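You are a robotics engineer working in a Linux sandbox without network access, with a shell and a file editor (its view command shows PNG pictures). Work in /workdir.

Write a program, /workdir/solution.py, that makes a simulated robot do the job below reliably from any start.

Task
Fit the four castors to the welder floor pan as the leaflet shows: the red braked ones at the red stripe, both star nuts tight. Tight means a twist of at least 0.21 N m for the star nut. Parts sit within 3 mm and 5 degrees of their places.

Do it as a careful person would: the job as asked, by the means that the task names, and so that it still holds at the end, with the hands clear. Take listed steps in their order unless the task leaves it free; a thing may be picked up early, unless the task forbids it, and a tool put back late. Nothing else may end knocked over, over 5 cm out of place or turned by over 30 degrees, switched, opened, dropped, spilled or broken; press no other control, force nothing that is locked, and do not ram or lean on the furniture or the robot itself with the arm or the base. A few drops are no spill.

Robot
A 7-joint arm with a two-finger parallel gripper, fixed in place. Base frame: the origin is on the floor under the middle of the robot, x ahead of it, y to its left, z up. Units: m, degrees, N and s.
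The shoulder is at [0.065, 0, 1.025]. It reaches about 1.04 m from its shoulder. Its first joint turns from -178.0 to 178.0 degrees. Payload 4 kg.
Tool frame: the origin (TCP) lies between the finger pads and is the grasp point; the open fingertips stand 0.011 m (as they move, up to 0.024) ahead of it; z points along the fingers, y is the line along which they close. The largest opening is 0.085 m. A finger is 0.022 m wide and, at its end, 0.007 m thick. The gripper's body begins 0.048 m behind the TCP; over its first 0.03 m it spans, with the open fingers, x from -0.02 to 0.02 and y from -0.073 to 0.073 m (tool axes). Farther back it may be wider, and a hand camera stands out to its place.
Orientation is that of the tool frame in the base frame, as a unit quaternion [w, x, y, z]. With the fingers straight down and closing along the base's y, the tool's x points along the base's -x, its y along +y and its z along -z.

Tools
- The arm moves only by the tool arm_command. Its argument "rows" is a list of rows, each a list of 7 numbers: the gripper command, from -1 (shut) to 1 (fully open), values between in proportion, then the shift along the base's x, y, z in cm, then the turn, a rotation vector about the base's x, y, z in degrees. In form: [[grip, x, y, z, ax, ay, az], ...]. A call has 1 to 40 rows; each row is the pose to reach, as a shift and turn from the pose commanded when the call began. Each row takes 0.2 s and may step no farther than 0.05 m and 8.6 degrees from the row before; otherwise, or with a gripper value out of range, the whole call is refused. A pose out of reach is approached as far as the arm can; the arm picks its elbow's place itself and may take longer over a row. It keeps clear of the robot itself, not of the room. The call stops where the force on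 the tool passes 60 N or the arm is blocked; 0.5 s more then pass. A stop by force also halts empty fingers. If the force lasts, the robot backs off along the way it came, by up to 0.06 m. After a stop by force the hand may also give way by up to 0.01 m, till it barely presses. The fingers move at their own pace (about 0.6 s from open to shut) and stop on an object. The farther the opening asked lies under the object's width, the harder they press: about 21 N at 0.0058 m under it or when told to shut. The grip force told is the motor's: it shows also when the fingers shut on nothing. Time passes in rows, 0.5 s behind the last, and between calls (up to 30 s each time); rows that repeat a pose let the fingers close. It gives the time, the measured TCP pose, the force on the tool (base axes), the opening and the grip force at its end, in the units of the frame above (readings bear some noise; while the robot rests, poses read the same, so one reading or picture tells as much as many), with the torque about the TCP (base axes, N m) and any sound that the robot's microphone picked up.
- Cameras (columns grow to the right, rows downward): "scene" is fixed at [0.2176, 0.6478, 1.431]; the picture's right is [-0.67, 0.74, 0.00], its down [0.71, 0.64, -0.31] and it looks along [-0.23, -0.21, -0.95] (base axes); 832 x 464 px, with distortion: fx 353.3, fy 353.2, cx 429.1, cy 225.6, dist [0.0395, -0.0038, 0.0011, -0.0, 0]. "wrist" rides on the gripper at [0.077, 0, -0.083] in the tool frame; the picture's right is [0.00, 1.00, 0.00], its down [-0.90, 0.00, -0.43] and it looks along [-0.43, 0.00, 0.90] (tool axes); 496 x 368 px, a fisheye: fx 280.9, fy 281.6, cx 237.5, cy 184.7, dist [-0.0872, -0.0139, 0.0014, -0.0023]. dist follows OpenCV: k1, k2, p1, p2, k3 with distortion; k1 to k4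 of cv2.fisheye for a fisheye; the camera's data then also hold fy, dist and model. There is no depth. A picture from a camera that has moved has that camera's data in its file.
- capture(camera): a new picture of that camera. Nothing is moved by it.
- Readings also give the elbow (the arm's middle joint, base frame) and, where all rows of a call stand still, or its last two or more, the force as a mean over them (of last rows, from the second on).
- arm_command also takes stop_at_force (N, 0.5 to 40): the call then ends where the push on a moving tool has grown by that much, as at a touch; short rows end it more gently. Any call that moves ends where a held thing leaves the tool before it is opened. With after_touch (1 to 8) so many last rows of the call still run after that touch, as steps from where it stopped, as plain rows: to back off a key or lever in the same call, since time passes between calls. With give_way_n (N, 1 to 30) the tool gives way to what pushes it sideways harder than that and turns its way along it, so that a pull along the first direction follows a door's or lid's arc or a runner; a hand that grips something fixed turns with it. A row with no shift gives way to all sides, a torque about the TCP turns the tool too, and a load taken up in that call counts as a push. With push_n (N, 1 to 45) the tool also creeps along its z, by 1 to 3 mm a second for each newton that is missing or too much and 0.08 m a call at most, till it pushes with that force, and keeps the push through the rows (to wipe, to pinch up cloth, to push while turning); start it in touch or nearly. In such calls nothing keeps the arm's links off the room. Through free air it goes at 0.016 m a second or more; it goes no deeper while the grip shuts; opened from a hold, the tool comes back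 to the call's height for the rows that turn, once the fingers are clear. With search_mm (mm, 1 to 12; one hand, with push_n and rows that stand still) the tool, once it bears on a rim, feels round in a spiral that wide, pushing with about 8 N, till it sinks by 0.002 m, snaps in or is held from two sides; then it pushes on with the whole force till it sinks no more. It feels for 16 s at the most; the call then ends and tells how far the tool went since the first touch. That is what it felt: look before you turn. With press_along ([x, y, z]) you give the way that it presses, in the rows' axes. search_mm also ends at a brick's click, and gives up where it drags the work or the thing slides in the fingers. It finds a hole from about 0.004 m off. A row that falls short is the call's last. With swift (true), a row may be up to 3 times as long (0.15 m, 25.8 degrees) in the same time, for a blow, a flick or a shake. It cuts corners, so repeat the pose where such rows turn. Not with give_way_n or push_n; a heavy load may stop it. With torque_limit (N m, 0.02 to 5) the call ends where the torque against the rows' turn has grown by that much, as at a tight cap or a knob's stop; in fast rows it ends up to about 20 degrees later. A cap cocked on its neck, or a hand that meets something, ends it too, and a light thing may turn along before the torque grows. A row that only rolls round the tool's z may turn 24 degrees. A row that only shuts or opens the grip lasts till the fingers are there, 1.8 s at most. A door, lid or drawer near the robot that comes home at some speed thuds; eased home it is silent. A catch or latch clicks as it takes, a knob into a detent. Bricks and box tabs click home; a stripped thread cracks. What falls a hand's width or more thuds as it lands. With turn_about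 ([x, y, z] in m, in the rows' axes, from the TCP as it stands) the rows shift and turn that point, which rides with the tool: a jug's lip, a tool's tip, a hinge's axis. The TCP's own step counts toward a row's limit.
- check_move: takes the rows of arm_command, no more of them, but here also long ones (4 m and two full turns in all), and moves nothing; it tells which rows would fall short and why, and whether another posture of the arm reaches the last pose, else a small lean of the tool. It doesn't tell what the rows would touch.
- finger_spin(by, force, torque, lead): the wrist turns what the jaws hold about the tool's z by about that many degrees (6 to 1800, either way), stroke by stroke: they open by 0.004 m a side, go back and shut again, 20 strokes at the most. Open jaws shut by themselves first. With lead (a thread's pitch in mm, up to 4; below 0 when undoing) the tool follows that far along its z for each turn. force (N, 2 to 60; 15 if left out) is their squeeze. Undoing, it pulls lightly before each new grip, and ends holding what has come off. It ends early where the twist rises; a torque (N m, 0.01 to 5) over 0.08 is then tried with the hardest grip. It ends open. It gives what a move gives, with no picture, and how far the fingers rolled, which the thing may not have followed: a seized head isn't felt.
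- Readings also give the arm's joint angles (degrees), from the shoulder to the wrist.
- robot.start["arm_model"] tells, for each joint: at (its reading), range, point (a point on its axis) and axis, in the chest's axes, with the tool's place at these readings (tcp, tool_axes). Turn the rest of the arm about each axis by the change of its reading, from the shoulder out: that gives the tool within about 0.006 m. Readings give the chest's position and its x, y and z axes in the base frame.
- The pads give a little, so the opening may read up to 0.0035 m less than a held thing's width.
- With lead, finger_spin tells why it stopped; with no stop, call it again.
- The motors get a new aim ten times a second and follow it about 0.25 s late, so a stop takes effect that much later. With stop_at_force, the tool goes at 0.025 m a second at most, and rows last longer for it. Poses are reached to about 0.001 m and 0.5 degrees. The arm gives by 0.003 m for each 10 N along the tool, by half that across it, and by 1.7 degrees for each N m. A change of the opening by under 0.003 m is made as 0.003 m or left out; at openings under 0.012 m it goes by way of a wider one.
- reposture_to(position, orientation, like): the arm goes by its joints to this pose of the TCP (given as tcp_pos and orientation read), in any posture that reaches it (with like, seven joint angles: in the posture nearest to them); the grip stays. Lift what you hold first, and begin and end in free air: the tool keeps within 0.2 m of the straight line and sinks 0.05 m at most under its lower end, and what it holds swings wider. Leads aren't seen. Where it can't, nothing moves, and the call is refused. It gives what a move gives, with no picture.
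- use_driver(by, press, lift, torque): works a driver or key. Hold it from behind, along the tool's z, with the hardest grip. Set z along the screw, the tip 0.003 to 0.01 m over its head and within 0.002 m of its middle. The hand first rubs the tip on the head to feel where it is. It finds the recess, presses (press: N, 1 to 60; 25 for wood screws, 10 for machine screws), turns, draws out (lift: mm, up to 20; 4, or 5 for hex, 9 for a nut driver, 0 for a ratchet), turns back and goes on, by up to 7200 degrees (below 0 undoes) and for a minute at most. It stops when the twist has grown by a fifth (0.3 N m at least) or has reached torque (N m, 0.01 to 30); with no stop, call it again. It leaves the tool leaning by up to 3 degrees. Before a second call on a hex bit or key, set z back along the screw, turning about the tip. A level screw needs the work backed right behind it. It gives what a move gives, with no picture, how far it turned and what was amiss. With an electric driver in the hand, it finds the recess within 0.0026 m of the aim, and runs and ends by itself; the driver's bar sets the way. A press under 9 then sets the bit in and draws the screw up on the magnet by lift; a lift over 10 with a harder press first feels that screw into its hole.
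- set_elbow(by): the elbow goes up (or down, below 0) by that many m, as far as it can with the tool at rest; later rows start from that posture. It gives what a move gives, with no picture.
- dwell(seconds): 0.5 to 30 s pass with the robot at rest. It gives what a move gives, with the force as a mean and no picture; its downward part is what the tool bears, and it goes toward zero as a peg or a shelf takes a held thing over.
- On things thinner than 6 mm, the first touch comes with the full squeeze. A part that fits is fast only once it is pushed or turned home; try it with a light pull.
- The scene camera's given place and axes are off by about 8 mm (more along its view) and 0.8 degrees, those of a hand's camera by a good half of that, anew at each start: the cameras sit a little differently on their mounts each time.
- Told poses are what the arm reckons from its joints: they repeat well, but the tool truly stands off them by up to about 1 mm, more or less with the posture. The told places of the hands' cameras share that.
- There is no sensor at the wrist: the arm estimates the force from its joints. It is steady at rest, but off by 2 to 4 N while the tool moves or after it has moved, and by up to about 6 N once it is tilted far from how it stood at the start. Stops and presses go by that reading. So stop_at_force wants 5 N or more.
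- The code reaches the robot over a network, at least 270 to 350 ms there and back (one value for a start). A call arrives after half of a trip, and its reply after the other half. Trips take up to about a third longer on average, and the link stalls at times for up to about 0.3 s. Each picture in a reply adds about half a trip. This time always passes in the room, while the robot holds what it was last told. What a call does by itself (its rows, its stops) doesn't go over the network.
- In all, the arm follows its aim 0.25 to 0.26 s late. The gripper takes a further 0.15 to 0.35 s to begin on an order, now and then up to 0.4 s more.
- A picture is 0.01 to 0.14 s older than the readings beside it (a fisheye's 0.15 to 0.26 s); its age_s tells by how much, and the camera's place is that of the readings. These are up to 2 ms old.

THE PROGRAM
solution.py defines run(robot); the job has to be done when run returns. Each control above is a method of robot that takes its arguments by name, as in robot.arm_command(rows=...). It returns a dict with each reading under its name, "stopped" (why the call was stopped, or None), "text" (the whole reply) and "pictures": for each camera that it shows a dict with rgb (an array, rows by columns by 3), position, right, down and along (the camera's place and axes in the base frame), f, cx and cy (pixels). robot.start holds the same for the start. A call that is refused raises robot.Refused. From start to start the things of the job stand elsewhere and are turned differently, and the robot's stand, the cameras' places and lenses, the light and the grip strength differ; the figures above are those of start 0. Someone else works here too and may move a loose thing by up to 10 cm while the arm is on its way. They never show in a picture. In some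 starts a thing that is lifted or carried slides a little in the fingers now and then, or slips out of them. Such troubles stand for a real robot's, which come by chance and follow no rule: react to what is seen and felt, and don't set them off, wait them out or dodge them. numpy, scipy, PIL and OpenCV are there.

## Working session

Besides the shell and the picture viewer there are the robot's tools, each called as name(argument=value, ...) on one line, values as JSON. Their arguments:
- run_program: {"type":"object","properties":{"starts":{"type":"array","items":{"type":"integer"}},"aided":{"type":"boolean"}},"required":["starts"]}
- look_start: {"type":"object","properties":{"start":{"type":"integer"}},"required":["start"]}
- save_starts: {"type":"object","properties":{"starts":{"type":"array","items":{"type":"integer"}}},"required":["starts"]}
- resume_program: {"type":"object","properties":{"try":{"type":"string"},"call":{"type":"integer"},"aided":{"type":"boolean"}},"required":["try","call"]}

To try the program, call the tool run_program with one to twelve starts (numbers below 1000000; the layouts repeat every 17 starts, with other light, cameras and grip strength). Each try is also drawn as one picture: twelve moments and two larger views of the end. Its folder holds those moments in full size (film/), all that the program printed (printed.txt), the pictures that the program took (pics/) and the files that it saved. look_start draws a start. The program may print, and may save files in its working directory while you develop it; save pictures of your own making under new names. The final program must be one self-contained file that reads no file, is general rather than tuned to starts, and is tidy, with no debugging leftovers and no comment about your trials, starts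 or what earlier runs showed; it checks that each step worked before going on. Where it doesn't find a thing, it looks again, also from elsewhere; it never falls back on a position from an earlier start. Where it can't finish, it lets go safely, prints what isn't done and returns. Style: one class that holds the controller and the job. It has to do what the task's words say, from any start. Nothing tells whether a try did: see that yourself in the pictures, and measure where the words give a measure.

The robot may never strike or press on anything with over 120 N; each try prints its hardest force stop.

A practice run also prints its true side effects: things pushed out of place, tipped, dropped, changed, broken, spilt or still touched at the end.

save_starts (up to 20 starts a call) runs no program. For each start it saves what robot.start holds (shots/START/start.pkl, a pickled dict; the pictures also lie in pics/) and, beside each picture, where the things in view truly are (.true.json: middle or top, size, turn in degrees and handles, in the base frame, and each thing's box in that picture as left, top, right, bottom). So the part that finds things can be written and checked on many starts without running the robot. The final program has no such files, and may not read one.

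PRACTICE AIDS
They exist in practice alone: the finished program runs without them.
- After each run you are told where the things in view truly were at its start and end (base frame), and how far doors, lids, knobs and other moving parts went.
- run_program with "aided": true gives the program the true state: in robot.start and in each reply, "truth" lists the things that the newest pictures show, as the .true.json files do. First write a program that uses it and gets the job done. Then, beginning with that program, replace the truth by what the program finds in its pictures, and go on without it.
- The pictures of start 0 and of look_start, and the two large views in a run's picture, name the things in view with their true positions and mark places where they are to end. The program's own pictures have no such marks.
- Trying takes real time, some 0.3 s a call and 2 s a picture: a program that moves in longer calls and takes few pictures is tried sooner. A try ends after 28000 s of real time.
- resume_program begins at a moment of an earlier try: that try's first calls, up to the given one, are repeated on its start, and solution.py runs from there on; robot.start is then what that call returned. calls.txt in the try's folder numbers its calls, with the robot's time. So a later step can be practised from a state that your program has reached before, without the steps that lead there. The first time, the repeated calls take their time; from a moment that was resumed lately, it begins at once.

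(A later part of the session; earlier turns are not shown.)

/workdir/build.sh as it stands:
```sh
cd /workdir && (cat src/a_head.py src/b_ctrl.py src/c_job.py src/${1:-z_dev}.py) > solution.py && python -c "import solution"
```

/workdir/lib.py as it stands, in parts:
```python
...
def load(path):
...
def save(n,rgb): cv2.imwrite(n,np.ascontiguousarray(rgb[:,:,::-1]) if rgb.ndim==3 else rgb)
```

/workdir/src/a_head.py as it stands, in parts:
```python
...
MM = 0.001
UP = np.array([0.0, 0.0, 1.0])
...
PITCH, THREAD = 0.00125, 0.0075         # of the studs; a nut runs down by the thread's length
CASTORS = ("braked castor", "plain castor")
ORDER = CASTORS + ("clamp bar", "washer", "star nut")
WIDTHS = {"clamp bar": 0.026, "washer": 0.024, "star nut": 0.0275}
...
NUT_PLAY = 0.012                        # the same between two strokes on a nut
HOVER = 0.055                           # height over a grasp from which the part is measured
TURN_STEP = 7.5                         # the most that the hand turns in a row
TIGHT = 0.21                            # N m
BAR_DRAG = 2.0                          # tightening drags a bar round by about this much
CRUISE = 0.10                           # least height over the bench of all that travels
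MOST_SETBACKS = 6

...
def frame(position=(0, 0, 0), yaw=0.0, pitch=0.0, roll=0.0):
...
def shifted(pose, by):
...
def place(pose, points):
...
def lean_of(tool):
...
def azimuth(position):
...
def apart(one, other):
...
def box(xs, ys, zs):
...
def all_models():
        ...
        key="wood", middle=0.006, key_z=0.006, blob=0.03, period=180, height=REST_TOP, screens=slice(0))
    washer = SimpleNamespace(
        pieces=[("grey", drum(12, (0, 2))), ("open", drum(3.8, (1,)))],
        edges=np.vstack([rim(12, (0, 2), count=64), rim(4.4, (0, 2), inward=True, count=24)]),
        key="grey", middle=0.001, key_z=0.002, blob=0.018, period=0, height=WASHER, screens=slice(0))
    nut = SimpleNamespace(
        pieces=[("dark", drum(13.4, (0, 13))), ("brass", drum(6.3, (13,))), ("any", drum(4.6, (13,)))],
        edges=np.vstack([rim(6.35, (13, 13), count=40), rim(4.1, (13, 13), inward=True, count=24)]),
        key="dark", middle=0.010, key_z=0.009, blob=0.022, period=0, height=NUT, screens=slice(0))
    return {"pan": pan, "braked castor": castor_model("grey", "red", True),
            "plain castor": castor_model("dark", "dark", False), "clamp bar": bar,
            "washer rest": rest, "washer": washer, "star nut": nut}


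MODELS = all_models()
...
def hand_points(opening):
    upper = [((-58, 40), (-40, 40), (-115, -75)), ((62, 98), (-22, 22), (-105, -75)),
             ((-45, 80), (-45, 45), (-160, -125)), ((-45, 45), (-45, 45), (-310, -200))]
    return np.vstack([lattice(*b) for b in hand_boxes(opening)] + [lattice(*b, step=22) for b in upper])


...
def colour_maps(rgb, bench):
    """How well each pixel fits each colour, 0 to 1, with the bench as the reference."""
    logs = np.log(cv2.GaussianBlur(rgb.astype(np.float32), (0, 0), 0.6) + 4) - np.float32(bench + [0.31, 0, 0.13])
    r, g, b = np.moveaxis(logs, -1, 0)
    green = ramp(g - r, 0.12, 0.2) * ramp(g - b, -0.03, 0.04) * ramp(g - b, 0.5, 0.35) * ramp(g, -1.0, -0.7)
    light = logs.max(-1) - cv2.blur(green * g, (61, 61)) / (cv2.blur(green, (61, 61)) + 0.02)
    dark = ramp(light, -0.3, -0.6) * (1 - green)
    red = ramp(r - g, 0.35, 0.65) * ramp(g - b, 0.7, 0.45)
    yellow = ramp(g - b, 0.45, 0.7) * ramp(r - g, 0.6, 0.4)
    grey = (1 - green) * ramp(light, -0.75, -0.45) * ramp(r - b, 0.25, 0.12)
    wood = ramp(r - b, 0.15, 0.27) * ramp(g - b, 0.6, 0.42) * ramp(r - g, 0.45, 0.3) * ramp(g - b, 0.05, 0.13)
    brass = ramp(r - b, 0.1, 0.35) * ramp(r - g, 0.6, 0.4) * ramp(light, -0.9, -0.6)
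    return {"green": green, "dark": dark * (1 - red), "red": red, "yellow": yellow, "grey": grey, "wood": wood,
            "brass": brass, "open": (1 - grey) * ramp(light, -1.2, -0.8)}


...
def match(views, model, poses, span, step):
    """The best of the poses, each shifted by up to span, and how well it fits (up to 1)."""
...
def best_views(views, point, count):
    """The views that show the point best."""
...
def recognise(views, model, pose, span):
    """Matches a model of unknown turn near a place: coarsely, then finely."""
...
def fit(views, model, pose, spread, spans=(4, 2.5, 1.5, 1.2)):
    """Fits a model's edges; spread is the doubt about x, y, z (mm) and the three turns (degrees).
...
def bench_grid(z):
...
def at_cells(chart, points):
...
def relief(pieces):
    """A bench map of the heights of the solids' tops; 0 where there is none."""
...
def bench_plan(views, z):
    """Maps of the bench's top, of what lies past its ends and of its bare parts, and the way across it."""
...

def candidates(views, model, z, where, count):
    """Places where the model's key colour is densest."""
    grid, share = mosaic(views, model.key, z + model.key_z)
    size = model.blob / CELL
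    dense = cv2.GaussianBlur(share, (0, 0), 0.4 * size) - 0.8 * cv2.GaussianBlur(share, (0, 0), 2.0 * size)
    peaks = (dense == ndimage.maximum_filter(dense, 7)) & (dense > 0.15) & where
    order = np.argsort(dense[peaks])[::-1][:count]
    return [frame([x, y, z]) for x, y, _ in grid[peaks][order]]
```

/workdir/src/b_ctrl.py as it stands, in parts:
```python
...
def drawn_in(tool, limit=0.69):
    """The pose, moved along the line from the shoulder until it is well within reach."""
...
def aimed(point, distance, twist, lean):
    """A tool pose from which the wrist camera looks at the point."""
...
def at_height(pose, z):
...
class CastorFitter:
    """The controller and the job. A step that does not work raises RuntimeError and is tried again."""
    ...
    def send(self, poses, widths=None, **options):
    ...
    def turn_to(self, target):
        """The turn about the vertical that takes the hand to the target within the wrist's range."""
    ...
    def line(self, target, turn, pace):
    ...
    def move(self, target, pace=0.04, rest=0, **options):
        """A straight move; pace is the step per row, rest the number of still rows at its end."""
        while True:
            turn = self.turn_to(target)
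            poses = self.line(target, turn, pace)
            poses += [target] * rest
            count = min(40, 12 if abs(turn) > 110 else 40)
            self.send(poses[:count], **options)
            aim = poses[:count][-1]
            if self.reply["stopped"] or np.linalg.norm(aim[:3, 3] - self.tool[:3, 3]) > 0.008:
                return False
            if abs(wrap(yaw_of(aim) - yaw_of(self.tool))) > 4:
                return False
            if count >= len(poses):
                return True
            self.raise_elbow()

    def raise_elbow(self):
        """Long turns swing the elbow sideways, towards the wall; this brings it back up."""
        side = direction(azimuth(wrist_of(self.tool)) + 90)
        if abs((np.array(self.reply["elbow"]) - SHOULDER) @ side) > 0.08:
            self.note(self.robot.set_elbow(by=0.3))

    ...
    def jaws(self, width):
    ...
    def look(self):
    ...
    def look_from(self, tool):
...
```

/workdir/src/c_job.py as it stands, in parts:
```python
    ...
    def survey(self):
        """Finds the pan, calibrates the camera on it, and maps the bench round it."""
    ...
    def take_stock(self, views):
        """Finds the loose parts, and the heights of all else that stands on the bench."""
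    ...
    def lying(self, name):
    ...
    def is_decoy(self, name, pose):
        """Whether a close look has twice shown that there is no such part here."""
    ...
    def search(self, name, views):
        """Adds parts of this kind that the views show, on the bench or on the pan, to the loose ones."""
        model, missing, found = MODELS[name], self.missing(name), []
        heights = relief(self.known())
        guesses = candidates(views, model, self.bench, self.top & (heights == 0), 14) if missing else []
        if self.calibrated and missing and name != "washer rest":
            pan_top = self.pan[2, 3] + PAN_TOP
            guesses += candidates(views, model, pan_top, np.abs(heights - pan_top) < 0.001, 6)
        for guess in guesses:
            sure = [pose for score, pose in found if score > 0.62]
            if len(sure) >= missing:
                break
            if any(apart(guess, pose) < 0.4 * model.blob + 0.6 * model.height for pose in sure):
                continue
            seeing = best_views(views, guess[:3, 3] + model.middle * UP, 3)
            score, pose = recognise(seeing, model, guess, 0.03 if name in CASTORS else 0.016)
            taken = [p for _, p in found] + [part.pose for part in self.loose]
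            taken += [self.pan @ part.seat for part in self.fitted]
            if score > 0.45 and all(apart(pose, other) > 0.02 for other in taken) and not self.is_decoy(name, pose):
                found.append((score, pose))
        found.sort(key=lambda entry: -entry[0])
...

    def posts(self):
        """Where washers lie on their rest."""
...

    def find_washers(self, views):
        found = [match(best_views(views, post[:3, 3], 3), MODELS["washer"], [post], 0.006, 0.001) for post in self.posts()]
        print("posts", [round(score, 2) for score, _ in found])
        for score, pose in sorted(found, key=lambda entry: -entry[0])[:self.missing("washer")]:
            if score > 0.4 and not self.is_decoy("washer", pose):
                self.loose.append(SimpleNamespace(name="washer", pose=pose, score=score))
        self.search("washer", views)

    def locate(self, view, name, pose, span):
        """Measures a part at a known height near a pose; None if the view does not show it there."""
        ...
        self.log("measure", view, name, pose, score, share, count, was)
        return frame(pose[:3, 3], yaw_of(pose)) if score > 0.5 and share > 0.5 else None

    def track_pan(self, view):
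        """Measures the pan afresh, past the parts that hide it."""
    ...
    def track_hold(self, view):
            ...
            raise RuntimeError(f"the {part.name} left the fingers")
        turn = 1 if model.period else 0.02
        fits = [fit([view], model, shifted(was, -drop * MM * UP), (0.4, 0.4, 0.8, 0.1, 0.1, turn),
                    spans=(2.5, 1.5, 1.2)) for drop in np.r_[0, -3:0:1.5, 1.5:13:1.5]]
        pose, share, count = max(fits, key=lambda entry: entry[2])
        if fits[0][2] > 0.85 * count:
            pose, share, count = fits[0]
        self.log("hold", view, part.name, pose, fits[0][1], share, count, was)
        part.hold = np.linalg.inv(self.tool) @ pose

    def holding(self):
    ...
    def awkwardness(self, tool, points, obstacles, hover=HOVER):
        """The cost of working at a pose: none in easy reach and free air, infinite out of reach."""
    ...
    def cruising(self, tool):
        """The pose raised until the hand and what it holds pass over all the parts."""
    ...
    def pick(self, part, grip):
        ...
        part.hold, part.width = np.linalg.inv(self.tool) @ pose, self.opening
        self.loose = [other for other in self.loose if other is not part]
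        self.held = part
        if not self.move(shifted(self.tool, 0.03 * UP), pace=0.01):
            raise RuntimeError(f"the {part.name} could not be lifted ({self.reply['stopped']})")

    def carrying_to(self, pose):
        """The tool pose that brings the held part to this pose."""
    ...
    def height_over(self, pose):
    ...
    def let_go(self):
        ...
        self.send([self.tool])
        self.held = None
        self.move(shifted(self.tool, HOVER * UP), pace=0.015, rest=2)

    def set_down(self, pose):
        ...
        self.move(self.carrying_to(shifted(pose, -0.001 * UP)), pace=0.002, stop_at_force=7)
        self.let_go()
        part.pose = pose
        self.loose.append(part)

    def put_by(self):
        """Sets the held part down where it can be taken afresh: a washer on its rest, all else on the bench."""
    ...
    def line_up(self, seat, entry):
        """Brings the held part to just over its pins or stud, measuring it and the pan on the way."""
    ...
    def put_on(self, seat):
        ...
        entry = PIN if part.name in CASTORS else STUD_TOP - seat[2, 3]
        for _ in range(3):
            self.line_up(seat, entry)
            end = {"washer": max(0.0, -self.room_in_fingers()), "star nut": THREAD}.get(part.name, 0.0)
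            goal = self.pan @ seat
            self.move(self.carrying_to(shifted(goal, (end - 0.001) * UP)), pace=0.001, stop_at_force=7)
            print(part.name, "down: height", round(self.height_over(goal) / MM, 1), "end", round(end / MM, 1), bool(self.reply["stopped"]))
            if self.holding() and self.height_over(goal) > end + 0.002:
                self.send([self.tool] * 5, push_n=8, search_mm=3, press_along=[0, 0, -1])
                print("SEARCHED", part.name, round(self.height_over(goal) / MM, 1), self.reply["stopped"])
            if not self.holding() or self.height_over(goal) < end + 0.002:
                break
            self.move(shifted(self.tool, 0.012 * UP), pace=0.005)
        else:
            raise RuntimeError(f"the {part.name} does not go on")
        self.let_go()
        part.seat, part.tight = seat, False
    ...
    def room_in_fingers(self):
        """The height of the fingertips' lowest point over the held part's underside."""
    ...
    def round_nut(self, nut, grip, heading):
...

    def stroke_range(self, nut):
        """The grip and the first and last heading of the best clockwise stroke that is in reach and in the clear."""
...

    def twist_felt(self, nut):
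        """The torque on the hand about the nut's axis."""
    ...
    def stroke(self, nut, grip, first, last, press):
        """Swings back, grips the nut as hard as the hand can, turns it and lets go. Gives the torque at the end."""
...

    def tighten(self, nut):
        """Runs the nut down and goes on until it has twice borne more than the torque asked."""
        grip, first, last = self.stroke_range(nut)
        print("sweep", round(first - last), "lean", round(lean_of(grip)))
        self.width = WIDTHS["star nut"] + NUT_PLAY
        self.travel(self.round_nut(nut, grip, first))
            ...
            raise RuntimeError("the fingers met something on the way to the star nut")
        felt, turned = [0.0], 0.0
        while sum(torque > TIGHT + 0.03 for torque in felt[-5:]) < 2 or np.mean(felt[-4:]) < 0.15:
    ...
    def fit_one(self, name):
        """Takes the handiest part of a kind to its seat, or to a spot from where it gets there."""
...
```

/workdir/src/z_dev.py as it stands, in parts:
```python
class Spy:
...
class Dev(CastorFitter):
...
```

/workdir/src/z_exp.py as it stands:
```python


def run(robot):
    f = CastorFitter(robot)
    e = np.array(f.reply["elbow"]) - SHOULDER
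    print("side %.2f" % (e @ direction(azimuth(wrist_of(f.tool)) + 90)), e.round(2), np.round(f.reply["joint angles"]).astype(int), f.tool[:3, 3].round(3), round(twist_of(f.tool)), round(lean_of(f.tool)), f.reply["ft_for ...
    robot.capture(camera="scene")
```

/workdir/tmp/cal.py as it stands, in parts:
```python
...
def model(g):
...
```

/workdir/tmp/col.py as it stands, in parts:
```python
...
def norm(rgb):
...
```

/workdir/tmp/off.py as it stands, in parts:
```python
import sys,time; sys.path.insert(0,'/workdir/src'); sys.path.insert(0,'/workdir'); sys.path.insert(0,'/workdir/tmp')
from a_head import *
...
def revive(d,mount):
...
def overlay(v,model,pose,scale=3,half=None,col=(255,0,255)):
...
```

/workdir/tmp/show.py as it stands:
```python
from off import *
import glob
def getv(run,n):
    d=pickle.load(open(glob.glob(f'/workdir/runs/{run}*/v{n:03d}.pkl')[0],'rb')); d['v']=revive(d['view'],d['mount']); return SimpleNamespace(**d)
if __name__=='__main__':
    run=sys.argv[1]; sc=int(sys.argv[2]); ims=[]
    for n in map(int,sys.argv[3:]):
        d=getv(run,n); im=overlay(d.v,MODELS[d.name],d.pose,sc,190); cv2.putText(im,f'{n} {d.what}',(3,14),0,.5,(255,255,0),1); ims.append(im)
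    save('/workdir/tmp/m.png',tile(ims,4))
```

```bash
cd /workdir && cat > tmp/t14.py <<'EOF'
import sys; sys.path.insert(0,'/workdir/tmp')
from off import *
import glob
np.set_printoptions(precision=1, suppress=True)
def true_of(d):
    tn,dz={"pan": ("welder floor pan", .0265), "washer": ("wide washer", .001), "clamp bar": ("clamp bar", .0085),"star nut": ("star nut", .0065)}.get(d['name'],(d['name'],.0025))
    near=sorted((x for x in d['truth'] if x['name']==tn),key=lambda x:np.linalg.norm(x['centre']-d['pose'][:3,3]))
    return (np.array(near[0]['centre'])-dz*UP,near[0]) if near else (None,None)
if __name__=='__main__':
  for run in sorted(glob.glob(f'/workdir/runs/{sys.argv[1]}_start*')):
    out=[]; ref=None
    for f in sorted(glob.glob(run+'/v*.pkl')):
        d=pickle.load(open(f,'rb'))
        if d['what'] not in('grasp','hold'): continue
        p,x=true_of(d)
        if p is None: continue
        inhand=place(np.linalg.inv(d['view']['tool']),p)/MM
        if d['what']=='grasp': ref=inhand; first=True
        elif np.linalg.norm(inhand-ref)>1.8 or x['tilt']>2: out.append(f"{f[-7:-4]} {d['name'][:6]} {inhand-ref} tilt {x['tilt']}")
    print(run[-7:], '; '.join(out))
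EOF
python tmp/t14.py 014; cat > tmp/t15.py <<'EOF'
import sys; sys.path.insert(0,'/workdir/tmp')
from show import *
ims=[]
for run,n in (('014_start20',9),('014_start20',10),('014_start20',11),('014_start19',25),('014_start19',26),('014_start17',2),('014_start15',71),('014_start15',80)):
    d=getv(run,n); im=overlay(d.v,MODELS[d.name],d.pose,5 if 'nut' in d.name else 2,190); cv2.putText(im,f'{run[-2:]} {n} {d.what}',(3,14),0,.5,(255,255,0),1); ims.append(im)
save('/workdir/tmp/m.png',tile(ims,4))
EOF
python tmp/t15.py
```

```text
start13 003 braked [1.3 0.  1.5] tilt 0; 011 braked [ 1.7 -0.8 -0.8] tilt 0; 013 braked [ 1.7 -0.4 -0.8] tilt 0; 020 plain  [ 0.2 -2.   1.1] tilt 0; 022 plain  [ 0.1 -2.4  0.5] tilt 0; 028 plain  [-0.7 14.7  1.1] tilt 22; 031 plain  [2.6 0.  0.7] tilt 1; 033 plain  [2.2 0.5 0.9] tilt 1; 039 clamp  [ 0.  -2.1  0.1] tilt 0; 041 clamp  [ 0.  -1.9  0.6] tilt 0; 055 washer [-1.5 -0.2  1.1] tilt 2
start14 011 braked [ 0.8 -2.  -0.7] tilt 0; 013 braked [ 0.5 -1.9 -0.2] tilt 0; 019 plain  [ 2.2 -1.7 -1.2] tilt 0; 021 plain  [ 1.4 -1.8 -0.6] tilt 0; 027 plain  [1.4 2.  1.5] tilt 0; 029 plain  [1.1 1.2 1.5] tilt 0
start15 011 braked [ -1.  -10.8   2.3] tilt 15; 014 braked [-2.2 -0.5 -0.1] tilt 0; 016 braked [-2.1 -0.6 -0.8] tilt 0; 030 plain  [  0.  -15.3   4.4] tilt 22; 033 plain  [ 0.5  2.1 -0.9] tilt 0; 041 clamp  [-1.3 -1.8 -0.3] tilt 0; 043 clamp  [-1.7 -0.4  0.6] tilt 0; 049 clamp  [-2.3 -0.7  0. ] tilt 0; 051 clamp  [-3.  -0.6  0.5] tilt 0; 065 washer [-0.3  0.6 -0.7] tilt 5; 067 washer [-0.2  0.4 -0.5] tilt 5; 091 star n [-1.4 -1.4  0.3] tilt 1
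start16 019 plain  [ 1.2 -2.  -0.7] tilt 0; 021 plain  [ 0.7 -2.8 -0.9] tilt 0
start17 007 braked [-0.4 -1.3  2.7] tilt 0; 009 braked [-0.6 -0.8  2.3] tilt 0; 015 braked [ 1.3 -7.2  2.3] tilt 15; 044 clamp  [ 0.1 -1.8  0.7] tilt 0
start19 013 braked [-0.5 -2.1 -0.1] tilt 0
start20 011 braked [-2.9 -1.4  1.4] tilt 1; 013 braked [-2.9 -1.9  1.7] tilt 1
start21 011 braked [ 1.4  1.9 -0.2] tilt 0; 013 braked [ 1.4  1.7 -0.1] tilt 0; 021 plain  [ 2.  -0.8  0.9] tilt 0
```

View /workdir/tmp/m.png

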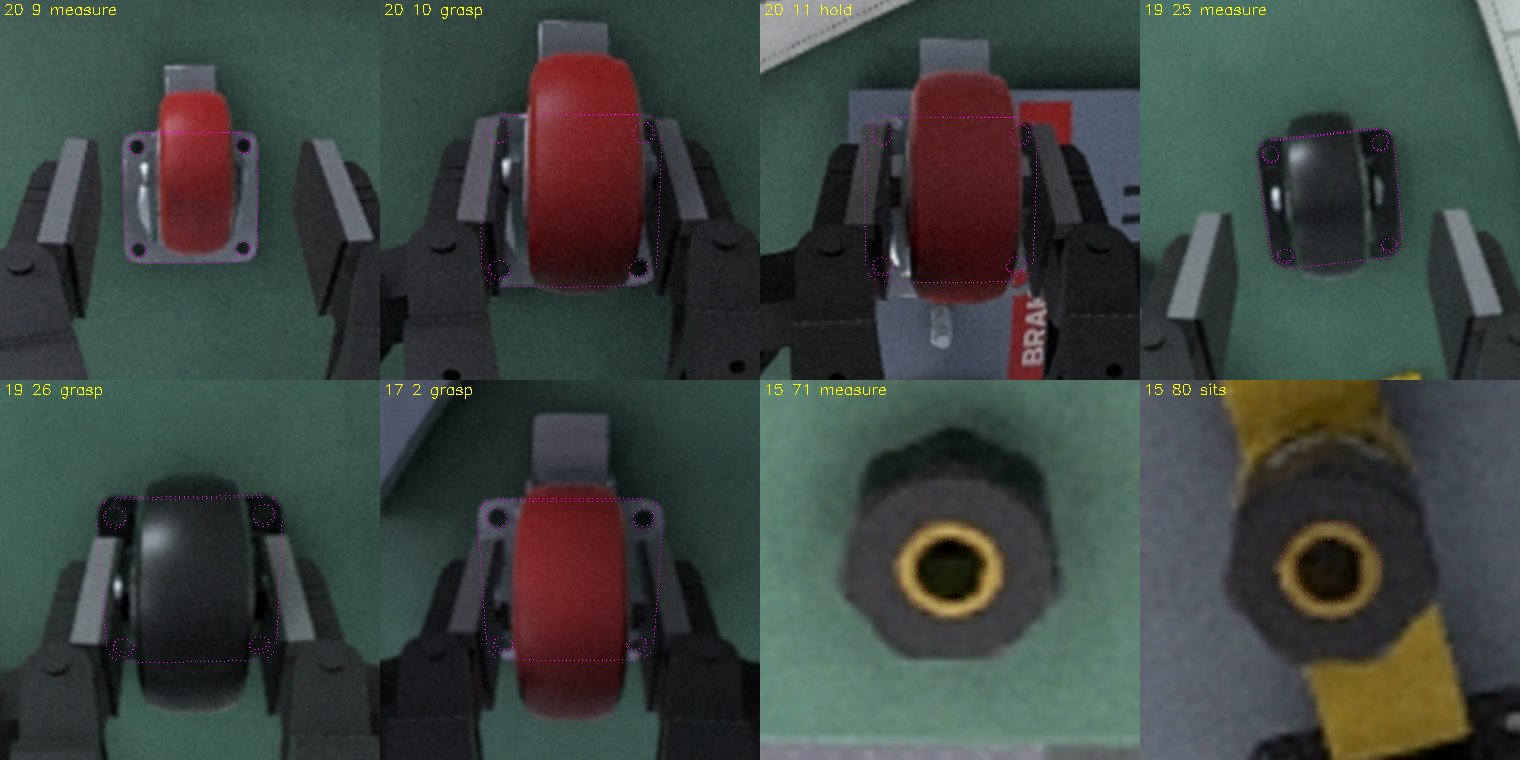

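```bash
cd /workdir && cat > tmp/t16.py <<'EOF'
from t14 import *
for run,ns in (('014_start15',(71,73)),):
    for n in ns:
        d=pickle.load(open(f'/workdir/runs/{run}/v{n:03d}.pkl','rb')); print(n,d['what'],(d['pose'][:3,3]/MM),[x['centre'] for x in d['truth'] if x['name']=='star nut'])
for run in ('014_start16','014_start21','014_start15'):
    seen={}
    for f in sorted(glob.glob(f'/workdir/runs/{run}/v*.pkl')):
        d=pickle.load(open(f,'rb'))
        for x in d['truth']:
            if x['name'] in('plain castor','star nut') and x['centre'][2]<0.74:
                k=(x['name'][:5],round(x['centre'][0],2),round(x['centre'][1],2),x['yaw'])
                seen.setdefault(k,[]).append(int(f[-7:-4]))
    print(run,{k:(v[0],v[-1]) for k,v in seen.items()})
EOF
cd tmp && python t16.py; cd ..; awk '$2>580 && $2<596' runs/014_start15/calls.txt | tr '\n' ';'
```

```text
71 measure [101.9 503.  731. ] [[0.101, 0.501, 0.736], [0.363, 0.282, 0.736]]
73 measure [153.  467.9 731. ] [[0.153, 0.466, 0.736], [0.363, 0.282, 0.736]]
014_start16 {('plain', 0.26, 0.73, -131.0): (1, 28), ('plain', 0.61, 0.36, -164.0): (1, 18), ('star ', 0.08, 0.42, 68.0): (1, 68), ('star ', 0.28, 0.17, -149.0): (1, 91)}
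014_start21 {('plain', 0.21, 0.65, -47.0): (1, 18), ('plain', 0.61, 0.39, -54.0): (1, 28), ('star ', 0.2, 0.51, -93.0): (1, 88), ('star ', 0.42, 0.17, -35.0): (1, 68)}
014_start15 {('plain', 0.29, 0.81, 140.0): (1, 29), ('plain', 0.54, 0.42, -168.0): (1, 20), ('star ', 0.1, 0.5, -123.0): (1, 71), ('star ', 0.36, 0.28, -27.0): (1, 90), ('plain', 0.54, 0.41, -168.0): (21, 21), ('plain', 0.52, 0.38, 87.0): (31, 32), ('star ', 0.15, 0.47, -122.0): (72, 73), ('star ', 0.15, 0.47, -121.0): (74, 74)}
318 580.5 s arm_command;319 582.2 s arm_command;320 582.5 s capture;321 583.9 s arm_command;322 586.5 s arm_command;323 587.8 s arm_command;324 589.0 s arm_command;325 590.2 s arm_command;326 591.7 s arm_command;327 592.9 s arm_command;328 594.5 s arm_command;
```

```bash
cd /workdir && grep -h -B2 "SETBACK 2[34]" runs/014_start16/log.txt runs/014_start21/log.txt | cut -c1-110; grep -h "measure plain" runs/014_*/log.txt | awk '{print $6,$8,$10}' | tr '\n' ';'; cat > tmp/t15.py <<'EOF'
import sys; sys.path.insert(0,'/workdir/tmp')
from show import *
ims=[]
for a in sys.argv[2:]:
    run,n=a.split(':'); n=int(n)
    d=getv(run,n); im=overlay(d.v,MODELS[d.name],d.pose,int(sys.argv[1]),170); cv2.putText(im,f'{run[-2:]} {n} {d.what}',(3,14),0,.5,(255,255,0),1); ims.append(im)
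save('/workdir/tmp/m.png',tile(ims,4))
EOF
python tmp/t15.py 3 014_start16:25 014_start21:25 014_start16:27 014_start21:27
```

```text
plain castor cost 0.4 lean -5 twists -1 73 
  25 t244 measure plain  sc 0.492 sh 0.09 n 13 d [-1.7  4.6 -0. ] -12.8 err [-353.7 -246.4  -19.5]
SETBACK 244 the plain castor is not where it was
--
plain castor cost 0.4 lean 0 twists -89 -1 
  25 t238 measure plain  sc 0.494 sh 0.81 n 121 d [-0.2  0.6 -0. ] -0.1 err [-1.2 -0.4  1.1]
SETBACK 238 the plain castor is not where it was
0.674 0.69 111;0.575 0.78 109;0.630 0.74 111;0.625 0.65 99;0.683 0.67 100;0.731 0.76 125;0.736 0.83 133;0.634 0.89 136;0.741 0.63 106;0.492 0.09 13;0.754 0.59 96;0.539 0.63 94;0.778 0.63 102;0.792 0.66 109;0.635 0.55 84;0.643 0.60 93;0.701 0.52 81;0.700 0.59 92;0.733 0.46 71;0.694 0.85 141;0.494 0.81 121;0.523 0.79 117;
```

View /workdir/tmp/m.png

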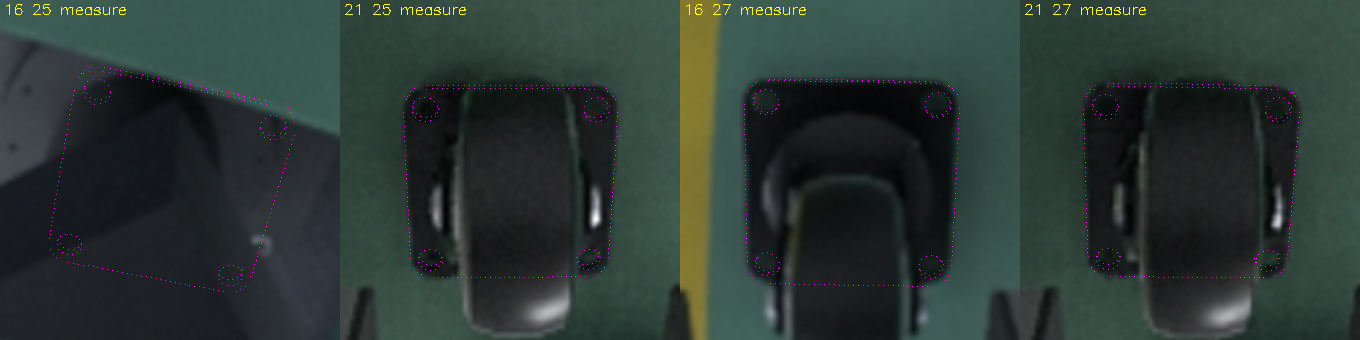

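```bash
cd /workdir && python - <<'EOF'
def sub(path, pairs):
    s=open(path).read()
    for old,new in pairs:
        assert s.count(old)==1,(s.count(old),old)
        s=s.replace(old,new)
    open(path,'w').write(s)
def between(path,a,b):
    s=open(path).read(); return s[s.index(a):s.index(b)]
A,B,C='src/a_head.py','src/b_ctrl.py','src/c_job.py'
sub(A,[('((-45, 80), (-45, 45), (-160, -125)), ((-45, 45), (-45, 45), (-310, -200))]','((-45, 80), (-45, 45), (-160, -125)), ((-65, 65), (-65, 65), (-370, -220))]'),
 ('TIGHT = 0.21 ','SWEEP = 45                              # of a stroke on a nut; longer ones drag the pan along\nTIGHT = 0.21 '),
 ('MOST_SETBACKS = 6','MOST_SETBACKS = 12')])
sub(B,[('count = min(40, 12 if abs(turn) > 110 else 40)','count = 6 if np.hypot(turn, lean_of(target) - lean_of(self.tool)) > 7 * TURN_STEP else 40'),
 ('@ side) > 0.08:','@ side) > 0.06:'),
 ('''        self.held = None
        self.top =''','''        self.held = None
        self.on_rest = 2                        # washers
        self.top =''')])
sub(C,[(between(C,'    def find_washers(self, views):','    def locate('),'''    def find_washers(self, views):
        found = [match(best_views(views, post[:3, 3], 3), MODELS["washer"], [post], 0.006, 0.001)
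                 for post in self.posts() if not self.is_decoy("washer", post)]
        for score, pose in sorted(found, key=lambda entry: -entry[0])[:self.on_rest]:
            self.loose.append(SimpleNamespace(name="washer", pose=pose, score=score))
        self.search("washer", views)

'''),
('if score > 0.5 and share > 0.5 else None','if min(score, share) > 0.35 and score + share > 1.05 else None'),
(between(C,'        turn = 1 if model.period else 0.02\n        fits = [fit([view], model, shifted(was','        self.log("hold"'),'''        turn = 1 if model.period else 0.02
        pose, share, count = fit([view], model, was, (0.4, 0.4, 0.02, 0.1, 0.1, turn), spans=(2, 1.5, 1.2))
        fits = [(pose, share, count)]
        if share < 0.6 or apart(pose, was) > 0.0007:
            slid = max((fit([view], model, shifted(was, -drop * MM * UP), (0.3, 0.3, 1, 0.1, 0.1, turn), spans=(2, 1.5, 1.2))
                        for drop in np.arange(-3, 13, 1.5)), key=lambda entry: entry[2])
            if slid[1] > 0.6 and slid[2] > max(30, count if share >= 0.6 else 1.3 * count):
                pose, share, count = slid
'''),
(between(C,'        for _ in range(3):\n            self.line_up(seat, entry)','        self.let_go()\n        part.seat'),'''        for _ in range(3):
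            self.line_up(seat, entry)
            goal = self.pan @ seat
            end = {"washer": max(0.0, -self.room_in_fingers()), "star nut": THREAD}.get(part.name, 0.0)
            self.move(self.carrying_to(shifted(goal, (end - (0.001 if end else 0.008)) * UP)), pace=0.001, stop_at_force=7)
            print(part.name, "down: height", round(self.height_over(goal) / MM, 1), "end", round(end / MM, 1), bool(self.reply["stopped"]))
            if self.holding() and self.height_over(goal) > end + 0.002:
                self.send([self.tool] * 5, push_n=8, search_mm=3, press_along=[0, 0, -1])
                print("SEARCHED", part.name, round(self.height_over(goal) / MM, 1), self.reply["stopped"])
            if not self.holding() or self.height_over(goal) < end + 0.003:
                break
            self.move(shifted(self.tool, 0.012 * UP), pace=0.005)
        else:
            raise RuntimeError(f"the {part.name} does not go on")
'''),
(between(C,'    def stroke_range(self, nut):','    def twist_felt('),'''    def plan_strokes(self, nut):
        """The least leaning grip with which a stroke is in reach and in the clear, and the stroke's first heading."""
        stack = [part for part in self.fitted if apart(part.seat, nut.seat) < 0.01]
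        obstacles = self.obstacles(*stack)
        points = np.vstack([hand_points(WIDTHS["star nut"] + extra) for extra in (0, NUT_PLAY)])
        headings = azimuth((self.pan @ nut.seat)[:3, 3]) - 180 + np.arange(120, -121, -TURN_STEP)
        ways = []
        for grip in map(turning_grip, range(0, 41, 5)):
            costs = [self.awkwardness(self.round_nut(nut, grip, heading), points, obstacles, 0.02) for heading in headings]
            worst = ndimage.maximum_filter1d(costs, round(SWEEP / TURN_STEP) + 1, mode="constant", cval=np.inf)
            worst += lean_of(grip) / 15 + np.abs(headings - headings.mean()) / 300
            ways.append((worst.min(), grip, headings[worst.argmin()] + SWEEP / 2))
        cost, grip, first = min(ways, key=lambda way: way[0])
        print("strokes: cost", round(cost, 1), "lean", round(lean_of(grip)), "twist", round(first - SWEEP / 2 - headings.mean()))
        if cost > 30:
            raise RuntimeError("there is no room to turn the star nut")
        return grip, first

'''),
(between(C,'    def tighten(self, nut):','        self.width = WIDTHS["star nut"] + NUT_PLAY'),'''    def tighten(self, nut):
        """Runs the nut down and goes on until it has repeatedly borne more than the torque asked."""
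        grip, first = self.plan_strokes(nut)
'''),
(between(C,'        felt, turned = [0.0], 0.0','        self.move(shifted(self.tool, HOVER * UP), pace=0.015, rest=2)\n        nut.tight'),'''        felt = np.zeros(5)
        for count in range(int(1.4 * 360 * THREAD / PITCH / SWEEP)):
            if count % 6 == 5:
                self.raise_elbow()
                if not self.track_pan(self.look()):
                    raise RuntimeError("the pan is not where it was")
            short = 8 * (count % 3) * (felt.max() > 0.15)       # ends the strokes on different parts of the lobes
            felt = np.r_[felt[1:], self.stroke(nut, grip, first, first - SWEEP + short, 0.001 * (count < 4))]
            print("felt %.2f" % felt[-1])
            if (felt > TIGHT + 0.02).sum() >= 2 and np.maximum(felt - 0.15, 0).sum() > 0.35:
                break
        else:
            raise RuntimeError("the star nut does not get tight")
        print("TURNED", count * SWEEP, felt.round(2))
'''),
('''        self.loose = [other for other in self.loose if other is not part]
        self.held = part
''','''        self.loose = [other for other in self.loose if other is not part]
        self.held = part
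        self.on_rest -= self.rests(part)
'''),
('''        part.pose = pose
        self.loose.append(part)
''','''        part.pose = pose
        self.loose.append(part)
        self.on_rest += self.rests(part)
'''),
('''    def find_washers(self, views):''','''    def rests(self, part):
        return any(np.linalg.norm(part.pose[:3, 3] - post[:3, 3]) < 0.01 for post in self.posts())

    def find_washers(self, views):'''),
('''            if score > 0.45 and all(apart(pose, other) > 0.02 for other in taken) and not self.is_decoy(name, pose):
''','''            alone = all(apart(pose, other) > 0.02 for other in taken)
            if score > 0.42 and alone and at_cells(inland, pose[:3, 3]) and not self.is_decoy(name, pose):
'''),
('''        guesses = candidates(views, model, self.bench, self.top & (heights == 0), 14) if missing else []
''','''        inland = ndimage.binary_erosion(self.top, iterations=4)
        guesses = candidates(views, model, self.bench, inland & (heights == 0), 14) if missing else []
'''),
])
EOF
sh build.sh; cat > tmp/t17.py <<'EOF'
# offline stock check on all recorded first surveys
from off import *
import glob, io, contextlib, solution as S
S.CastorFitter.log=lambda *a: None
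def fitter(d,views):
    f=S.CastorFitter.__new__(S.CastorFitter); f.pan=d['pan']; f.bench=d['pan'][2,3]; f.mount=d['mount']; f.loose=[]; f.fitted=[]; f.misses=[]; f.held=None; f.on_rest=2; f.calibrated=False
    return f
if __name__=='__main__':
  for p in sorted(sum((glob.glob(f'/workdir/runs/{r}_start*/survey.pkl') for r in sys.argv[1:]),[])):
    d=pickle.load(open(p,'rb')); views=[revive(w,d['mount']) for w in d['views']]; s=int(p.split('start')[1].split('/')[0])%17
    f=fitter(d,views); f.take_stock(views)
    T=json.load(open(glob.glob(f'/workdir/shots/{s}/pics/*scene.true.json')[0]))['things']
    out=[]
    for part in f.loose:
        n={'washer':'wide washer'}.get(part.name,part.name)
        e=min([np.hypot(*(part.pose[:2,3]-x['centre'][:2])) for x in T if x['name']==n] or [-1])
        out.append(f"{part.name[:2]}{part.score:.2f}"+('' if 0<=e<.006 else f'!{e*1000:.0f}'))
    print(p.split('/')[3],len(out),' '.join(out))
EOF
cd tmp; ls ../shots | tr '\n' ' '; (python t17.py 014 > o1.txt &  python t17.py 007 011 > o2.txt; wait); cat o1.txt o2.txt
```

```text
0 1 10 11 12 13 14 15 16 2 20 26 3 4 5 6 7 8 9 014_start13 11 br0.76 br0.75 pl0.74 pl0.68 cl0.77 cl0.68 wa0.72 st0.68 st0.59 wa0.65 wa0.43
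014_start14 11 br0.73 br0.69 pl0.64 pl0.63 cl0.71 cl0.65 wa0.78!-1000 st0.59 st0.49 wa0.57 wa0.54
014_start15 11 br0.80 br0.71 pl0.76 pl0.68 cl0.80 cl0.79 wa0.81 st0.69 st0.63!641 wa0.67 wa0.65
014_start16 11 br0.71 br0.71 pl0.62 pl0.54 cl0.73 cl0.72 wa0.75 st0.56 st0.55 wa0.49 wa0.42
014_start17 11 br0.74 br0.74 pl0.69 pl0.66 cl0.70 cl0.63 wa0.77 st0.63 st0.62 wa0.52 wa0.45
014_start19 11 br0.74 br0.73 pl0.72 pl0.63 cl0.77 cl0.64 wa0.80 st0.67 st0.59 wa0.55 wa0.54
014_start20 11 br0.78 br0.71 pl0.72 pl0.71 cl0.75 cl0.64 wa0.77 st0.70 st0.68 wa0.60 wa0.54
014_start21 11 br0.77 br0.71 pl0.74 pl0.72 cl0.76 cl0.75 wa0.79 st0.70 st0.66 wa0.63 wa0.55
007_start0 11 br0.75 br0.70 pl0.70 pl0.63 cl0.64 cl0.60 wa0.79 st0.73 st0.60 wa0.59 wa0.50
007_start1 11 br0.78 br0.70 pl0.72 pl0.67 cl0.73 cl0.70 wa0.77!-1000 st0.69 st0.58 wa0.64 wa0.51
007_start10 11 br0.72 br0.66 pl0.78 pl0.64 cl0.77 cl0.63 wa0.78 st0.66 st0.47!679 wa0.57 wa0.43
007_start11 11 br0.76 br0.70 pl0.69 pl0.69 cl0.75 cl0.66 wa0.79 st0.72 st0.50 wa0.60 wa0.54
007_start2 11 br0.72 br0.68 pl0.76 pl0.68 cl0.77 cl0.69 wa0.80 st0.70 st0.67 wa0.61 wa0.60
007_start3 11 br0.76 br0.73 pl0.72 pl0.70 cl0.73 cl0.72 wa0.76 st0.63 st0.62 wa0.61 wa0.54
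007_start4 11 br0.79 br0.74 pl0.73 pl0.73 cl0.72 cl0.66 wa0.79 st0.72 st0.59 wa0.68 wa0.58
007_start5 11 br0.72 br0.69 pl0.74 pl0.67 cl0.74 cl0.60 wa0.57 st0.65 st0.55 wa0.38 wa0.37
007_start6 11 br0.78 br0.70 pl0.77 pl0.59 cl0.73 cl0.72 wa0.79 st0.68 st0.55 wa0.60 wa0.49
007_start7 11 br0.76 br0.70 pl0.69 pl0.63 cl0.72 cl0.69 wa0.79!-1000 st0.71 st0.64 wa0.64 wa0.54
007_start8 11 br0.73 br0.71 pl0.72 pl0.70 cl0.75 cl0.73 wa0.74 st0.63 st0.54 wa0.54 wa0.50
007_start9 11 br0.77 br0.72 pl0.75 pl0.73 cl0.81 cl0.76 wa0.80 st0.75 st0.75 wa0.63 wa0.59
011_start12 8 pl0.74 cl0.75 cl0.60 wa0.69!-1000 st0.69 st0.68 wa0.57 wa0.52
011_start3 4 wa0.81 st0.47!389 wa0.13!11 wa0.12
011_start9 11 br0.76 br0.73 pl0.75 pl0.75 cl0.77 cl0.74 wa0.79 st0.75 st0.75 wa0.63 wa0.61
```

```bash
cd /workdir/tmp && cat > t18.py <<'EOF'
from t17 import *
ims=[]
for p in ('007_start10','007_start11','014_start14','007_start5'):
    d=pickle.load(open(f'/workdir/runs/{p}/survey.pkl','rb')); views=[revive(w,d['mount']) for w in d['views']]; s=int(p.split('start')[1])%17
    z=d['pan'][2,3]; top,ends,bare,across=bench_plan(views,z); dist=ndimage.distance_transform_edt(top)*5
    T=json.load(open(glob.glob(f'/workdir/shots/{s}/pics/*scene.true.json')[0]))['things']
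    cs=candidates(views,MODELS['star nut'],z,top,40)
    for x in T:
        if x['name']!='star nut': continue
        g=frame([*x['centre'][:2],z]); vs=best_views(views,g[:3,3],3); sc,pose=recognise(vs,MODELS['star nut'],g,0.016)
        print(p,'edge',at_cells(dist,g[:3,3]).round(),'score %.2f'%sc,len(vs),'rank',[k for k,c in enumerate(cs) if apart(c,g)<.02], 'dpan %.2f'%apart(g,d['pan']))
        ims.append(overlay(vs[0],MODELS['star nut'],pose,4,110))
save('/workdir/tmp/m.png',tile(ims,8))
EOF
python t18.py
```

```text
007_start10 edge 5.0 score 0.52 3 rank [] dpan 0.26
007_start10 edge 71.0 score 0.66 3 rank [4] dpan 0.19
007_start11 edge 32.0 score 0.50 2 rank [4] dpan 0.26
007_start11 edge 184.0 score 0.72 3 rank [3] dpan 0.23
014_start14 edge 85.0 score 0.49 3 rank [7] dpan 0.20
014_start14 edge 96.0 score 0.59 3 rank [5] dpan 0.23
007_start5 edge 88.0 score 0.65 2 rank [6] dpan 0.29
007_start5 edge 57.0 score 0.55 2 rank [3] dpan 0.34
```

View /workdir/tmp/m.png

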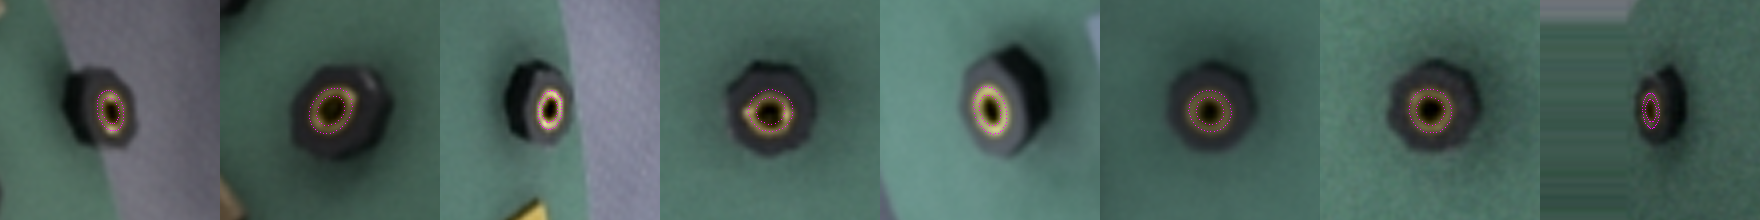

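```bash
cd /workdir && cat > tmp/ed.py <<'EOF'
def sub(path, pairs):
    s=open(path).read()
    for old,new in pairs:
        assert s.count(old)==1,(s.count(old),old)
        s=s.replace(old,new)
    open(path,'w').write(s)
def between(path,a,b):
    s=open(path).read(); i=s.index(a); return s[i:s.index(b,i)]
A,B,C='/workdir/src/a_head.py','/workdir/src/b_ctrl.py','/workdir/src/c_job.py'
EOF
cd tmp && python - <<'EOF'
from ed import *
sub(A,[('key="dark", middle=0.010, key_z=0.009','key="knob", middle=0.010, key_z=0.011'),
('''"brass": brass, "open"''','''"brass": brass, "knob": np.maximum(dark * (1 - red), brass), "open"'''),
('''def candidates(views, model, z, where, count):
    """Places where the model's key colour is densest."""''','''def candidates(views, model, z, where, count, doubt=0.0):
    """Places where the model's key colour is densest, less the doubt about each."""'''),
('order = np.argsort(dense[peaks])[::-1][:count]','order = np.argsort((doubt - dense)[peaks])[:count]')])
sub(C,[('''        inland = ndimage.binary_erosion(self.top, iterations=4)
        guesses = candidates(views, model, self.bench, inland & (heights == 0), 14) if missing else []
''','''        inland = (ndimage.binary_erosion if name in CASTORS else ndimage.binary_dilation)(self.top, iterations=2)
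        doubt = np.maximum(np.linalg.norm(bench_grid(self.bench) - self.pan[:3, 3], axis=-1) - 0.36, 0)
        guesses = candidates(views, model, self.bench, inland & (heights == 0), 18, 2 * doubt) if missing else []
'''),
('''            taken = [p for _, p in found]''','''            score -= 0.8 * at_cells(doubt, pose[:3, 3])
            taken = [p for _, p in found]''')])
EOF
cd .. ; sh build.sh; cd tmp; (python t17.py 014 > o1.txt &  python t17.py 007 > o2.txt; wait); cat o1.txt o2.txt | sed 's/!-1000//' | awk '$2!=11 || /!/ || /(st|pl)0\.[45][0-4]/'; cd ..; python - <<'EOF'
d=open('src/z_dev.py').read()
d=d[:d.index('def run(robot):')]+'''
def run(robot):
    import contextlib, traceback, pickle, random
    with open("log.txt", "w", buffering=1) as out, contextlib.redirect_stdout(out):
      try:
        f = Dev(Spy(robot)); f.survey()
        rng = random.Random(int(f.pan[0, 3] * 1e6))
        kinds = CASTORS if KIND(f) else ORDER[2:]
        if not KIND(f):
            for name in CASTORS * 2:
                f.fit_one(name)
        n = 0
        for name in kinds * (6 if KIND(f) else 4):
            if not f.lying(name): continue
            way = min(map(f.plan_fitting, f.lying(name)), key=lambda way: way.cost)
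            if way.grip is None: continue
            part = way.part
            try:
                f.pick(part, way.grip)
                f.move(f.cruising(f.tool))
                goal = f.cruising(f.carrying_to(way.goal))
                poses = f.line(goal, f.turn_to(goal), 0.03)
                k = rng.randrange(len(poses)) if rng.random() < .7 else len(poses) - 1
                poses = poses[:k + 3] + poses[:k + 3][-1:] * 2
                f.send(poses[-1:] * 0 + poses, [0.0] * max(k - 1, 0) + [f.opening + 0.004] * 40)
            except RuntimeError as e:
                print("SETBACK", e); f.held = None; f.jaws(0.07); f.move(drawn_in(shifted(f.tool, 0.1 * UP))); f.loose = [p for p in f.loose if p is not part]; continue
            here = at_height(f.tool @ part.hold, f.bench)[:3, 3]
            f.held = None; f.jaws(0.06)
            wide = f.look_from(f.cruising(aimed(here, 0.3, 0, 20)))
            tn = {"washer": "wide washer"}.get(name, name)
            t = f.robot.truth; t = t["things"] if isinstance(t, dict) else t
            others = [p.pose for p in f.loose if p.name == name] + [f.pan @ p.seat for p in f.fitted if p.name == name]
            mine = sorted((x for x in t if x["name"] == tn and all(np.hypot(*(o[:2, 3] - x["centre"][:2])) > .01 for o in others)), key=lambda x: np.linalg.norm(x["centre"] - here))
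            if not mine:
                print("DROP", name, "gone"); continue
            x = mine[0]; c = np.array(x["centre"])
            views = [f.look_from(f.cruising(aimed(c, 0.22, tw, le))) for tw, le in ((0, 25), (70, 0), (-70, 0))]
            t = f.robot.truth; t = t["things"] if isinstance(t, dict) else t
            n += 1
            print("DROP", n, name[:6], "off %.0f" % (np.hypot(*(c - here)[:2]) / MM), "foot %.0f" % ((x["foot_top_z"][0] - .73) / MM), "tilt", x["tilt"], "in pan", (place(np.linalg.inv(f.pan), c) / MM).round()[:2])
            pickle.dump(dict(name=name, mount=f.mount, pan=f.pan, bench=f.bench, x=x, truth=t, here=here, fitted=f.fitted, loose=f.loose, top=f.top,
                             views=[{k: v for k, v in vars(w).items() if k not in ("maps", "tones", "clear")} for w in [wide] + views]), open(f"drop{n:02d}.pkl", "wb"))
            if x["tilt"] < 2 and name != "washer":
                part.pose = frame([c[0], c[1], x["foot_top_z"][0] - .73 + f.bench], x["yaw"] + 90 * (name == "clamp bar"))
                f.loose.append(part)
            else:
                f.strange = np.maximum(f.strange, relief([c + box((-30, 30), (-30, 30), (0, 50 * (name in CASTORS) + 10))]))
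      except Exception:
        print("CRASH", traceback.format_exc())
    print("".join(l for l in open("log.txt") if l.startswith(("CRASH",)))[:300])


def KIND(f):
    return f.pan[1, 3] > 0.5
'''
open('src/z_exp.py','w').write(d)
EOF
sh build.sh z_exp
```

```text
014_start16 11 br0.71 br0.71 pl0.62 pl0.54 cl0.73 cl0.72 wa0.75 st0.56 st0.55 wa0.49 wa0.42
007_start10 11 br0.72 br0.66 pl0.78 pl0.64 cl0.77 cl0.63 wa0.78 st0.66 st0.52 wa0.57 wa0.43
007_start11 11 br0.76 br0.70 pl0.69 pl0.69 cl0.75 cl0.66 wa0.79 st0.72 st0.50 wa0.60 wa0.54
007_start8 11 br0.73 br0.71 pl0.72 pl0.70 cl0.75 cl0.73 wa0.74 st0.63 st0.54 wa0.54 wa0.50
```

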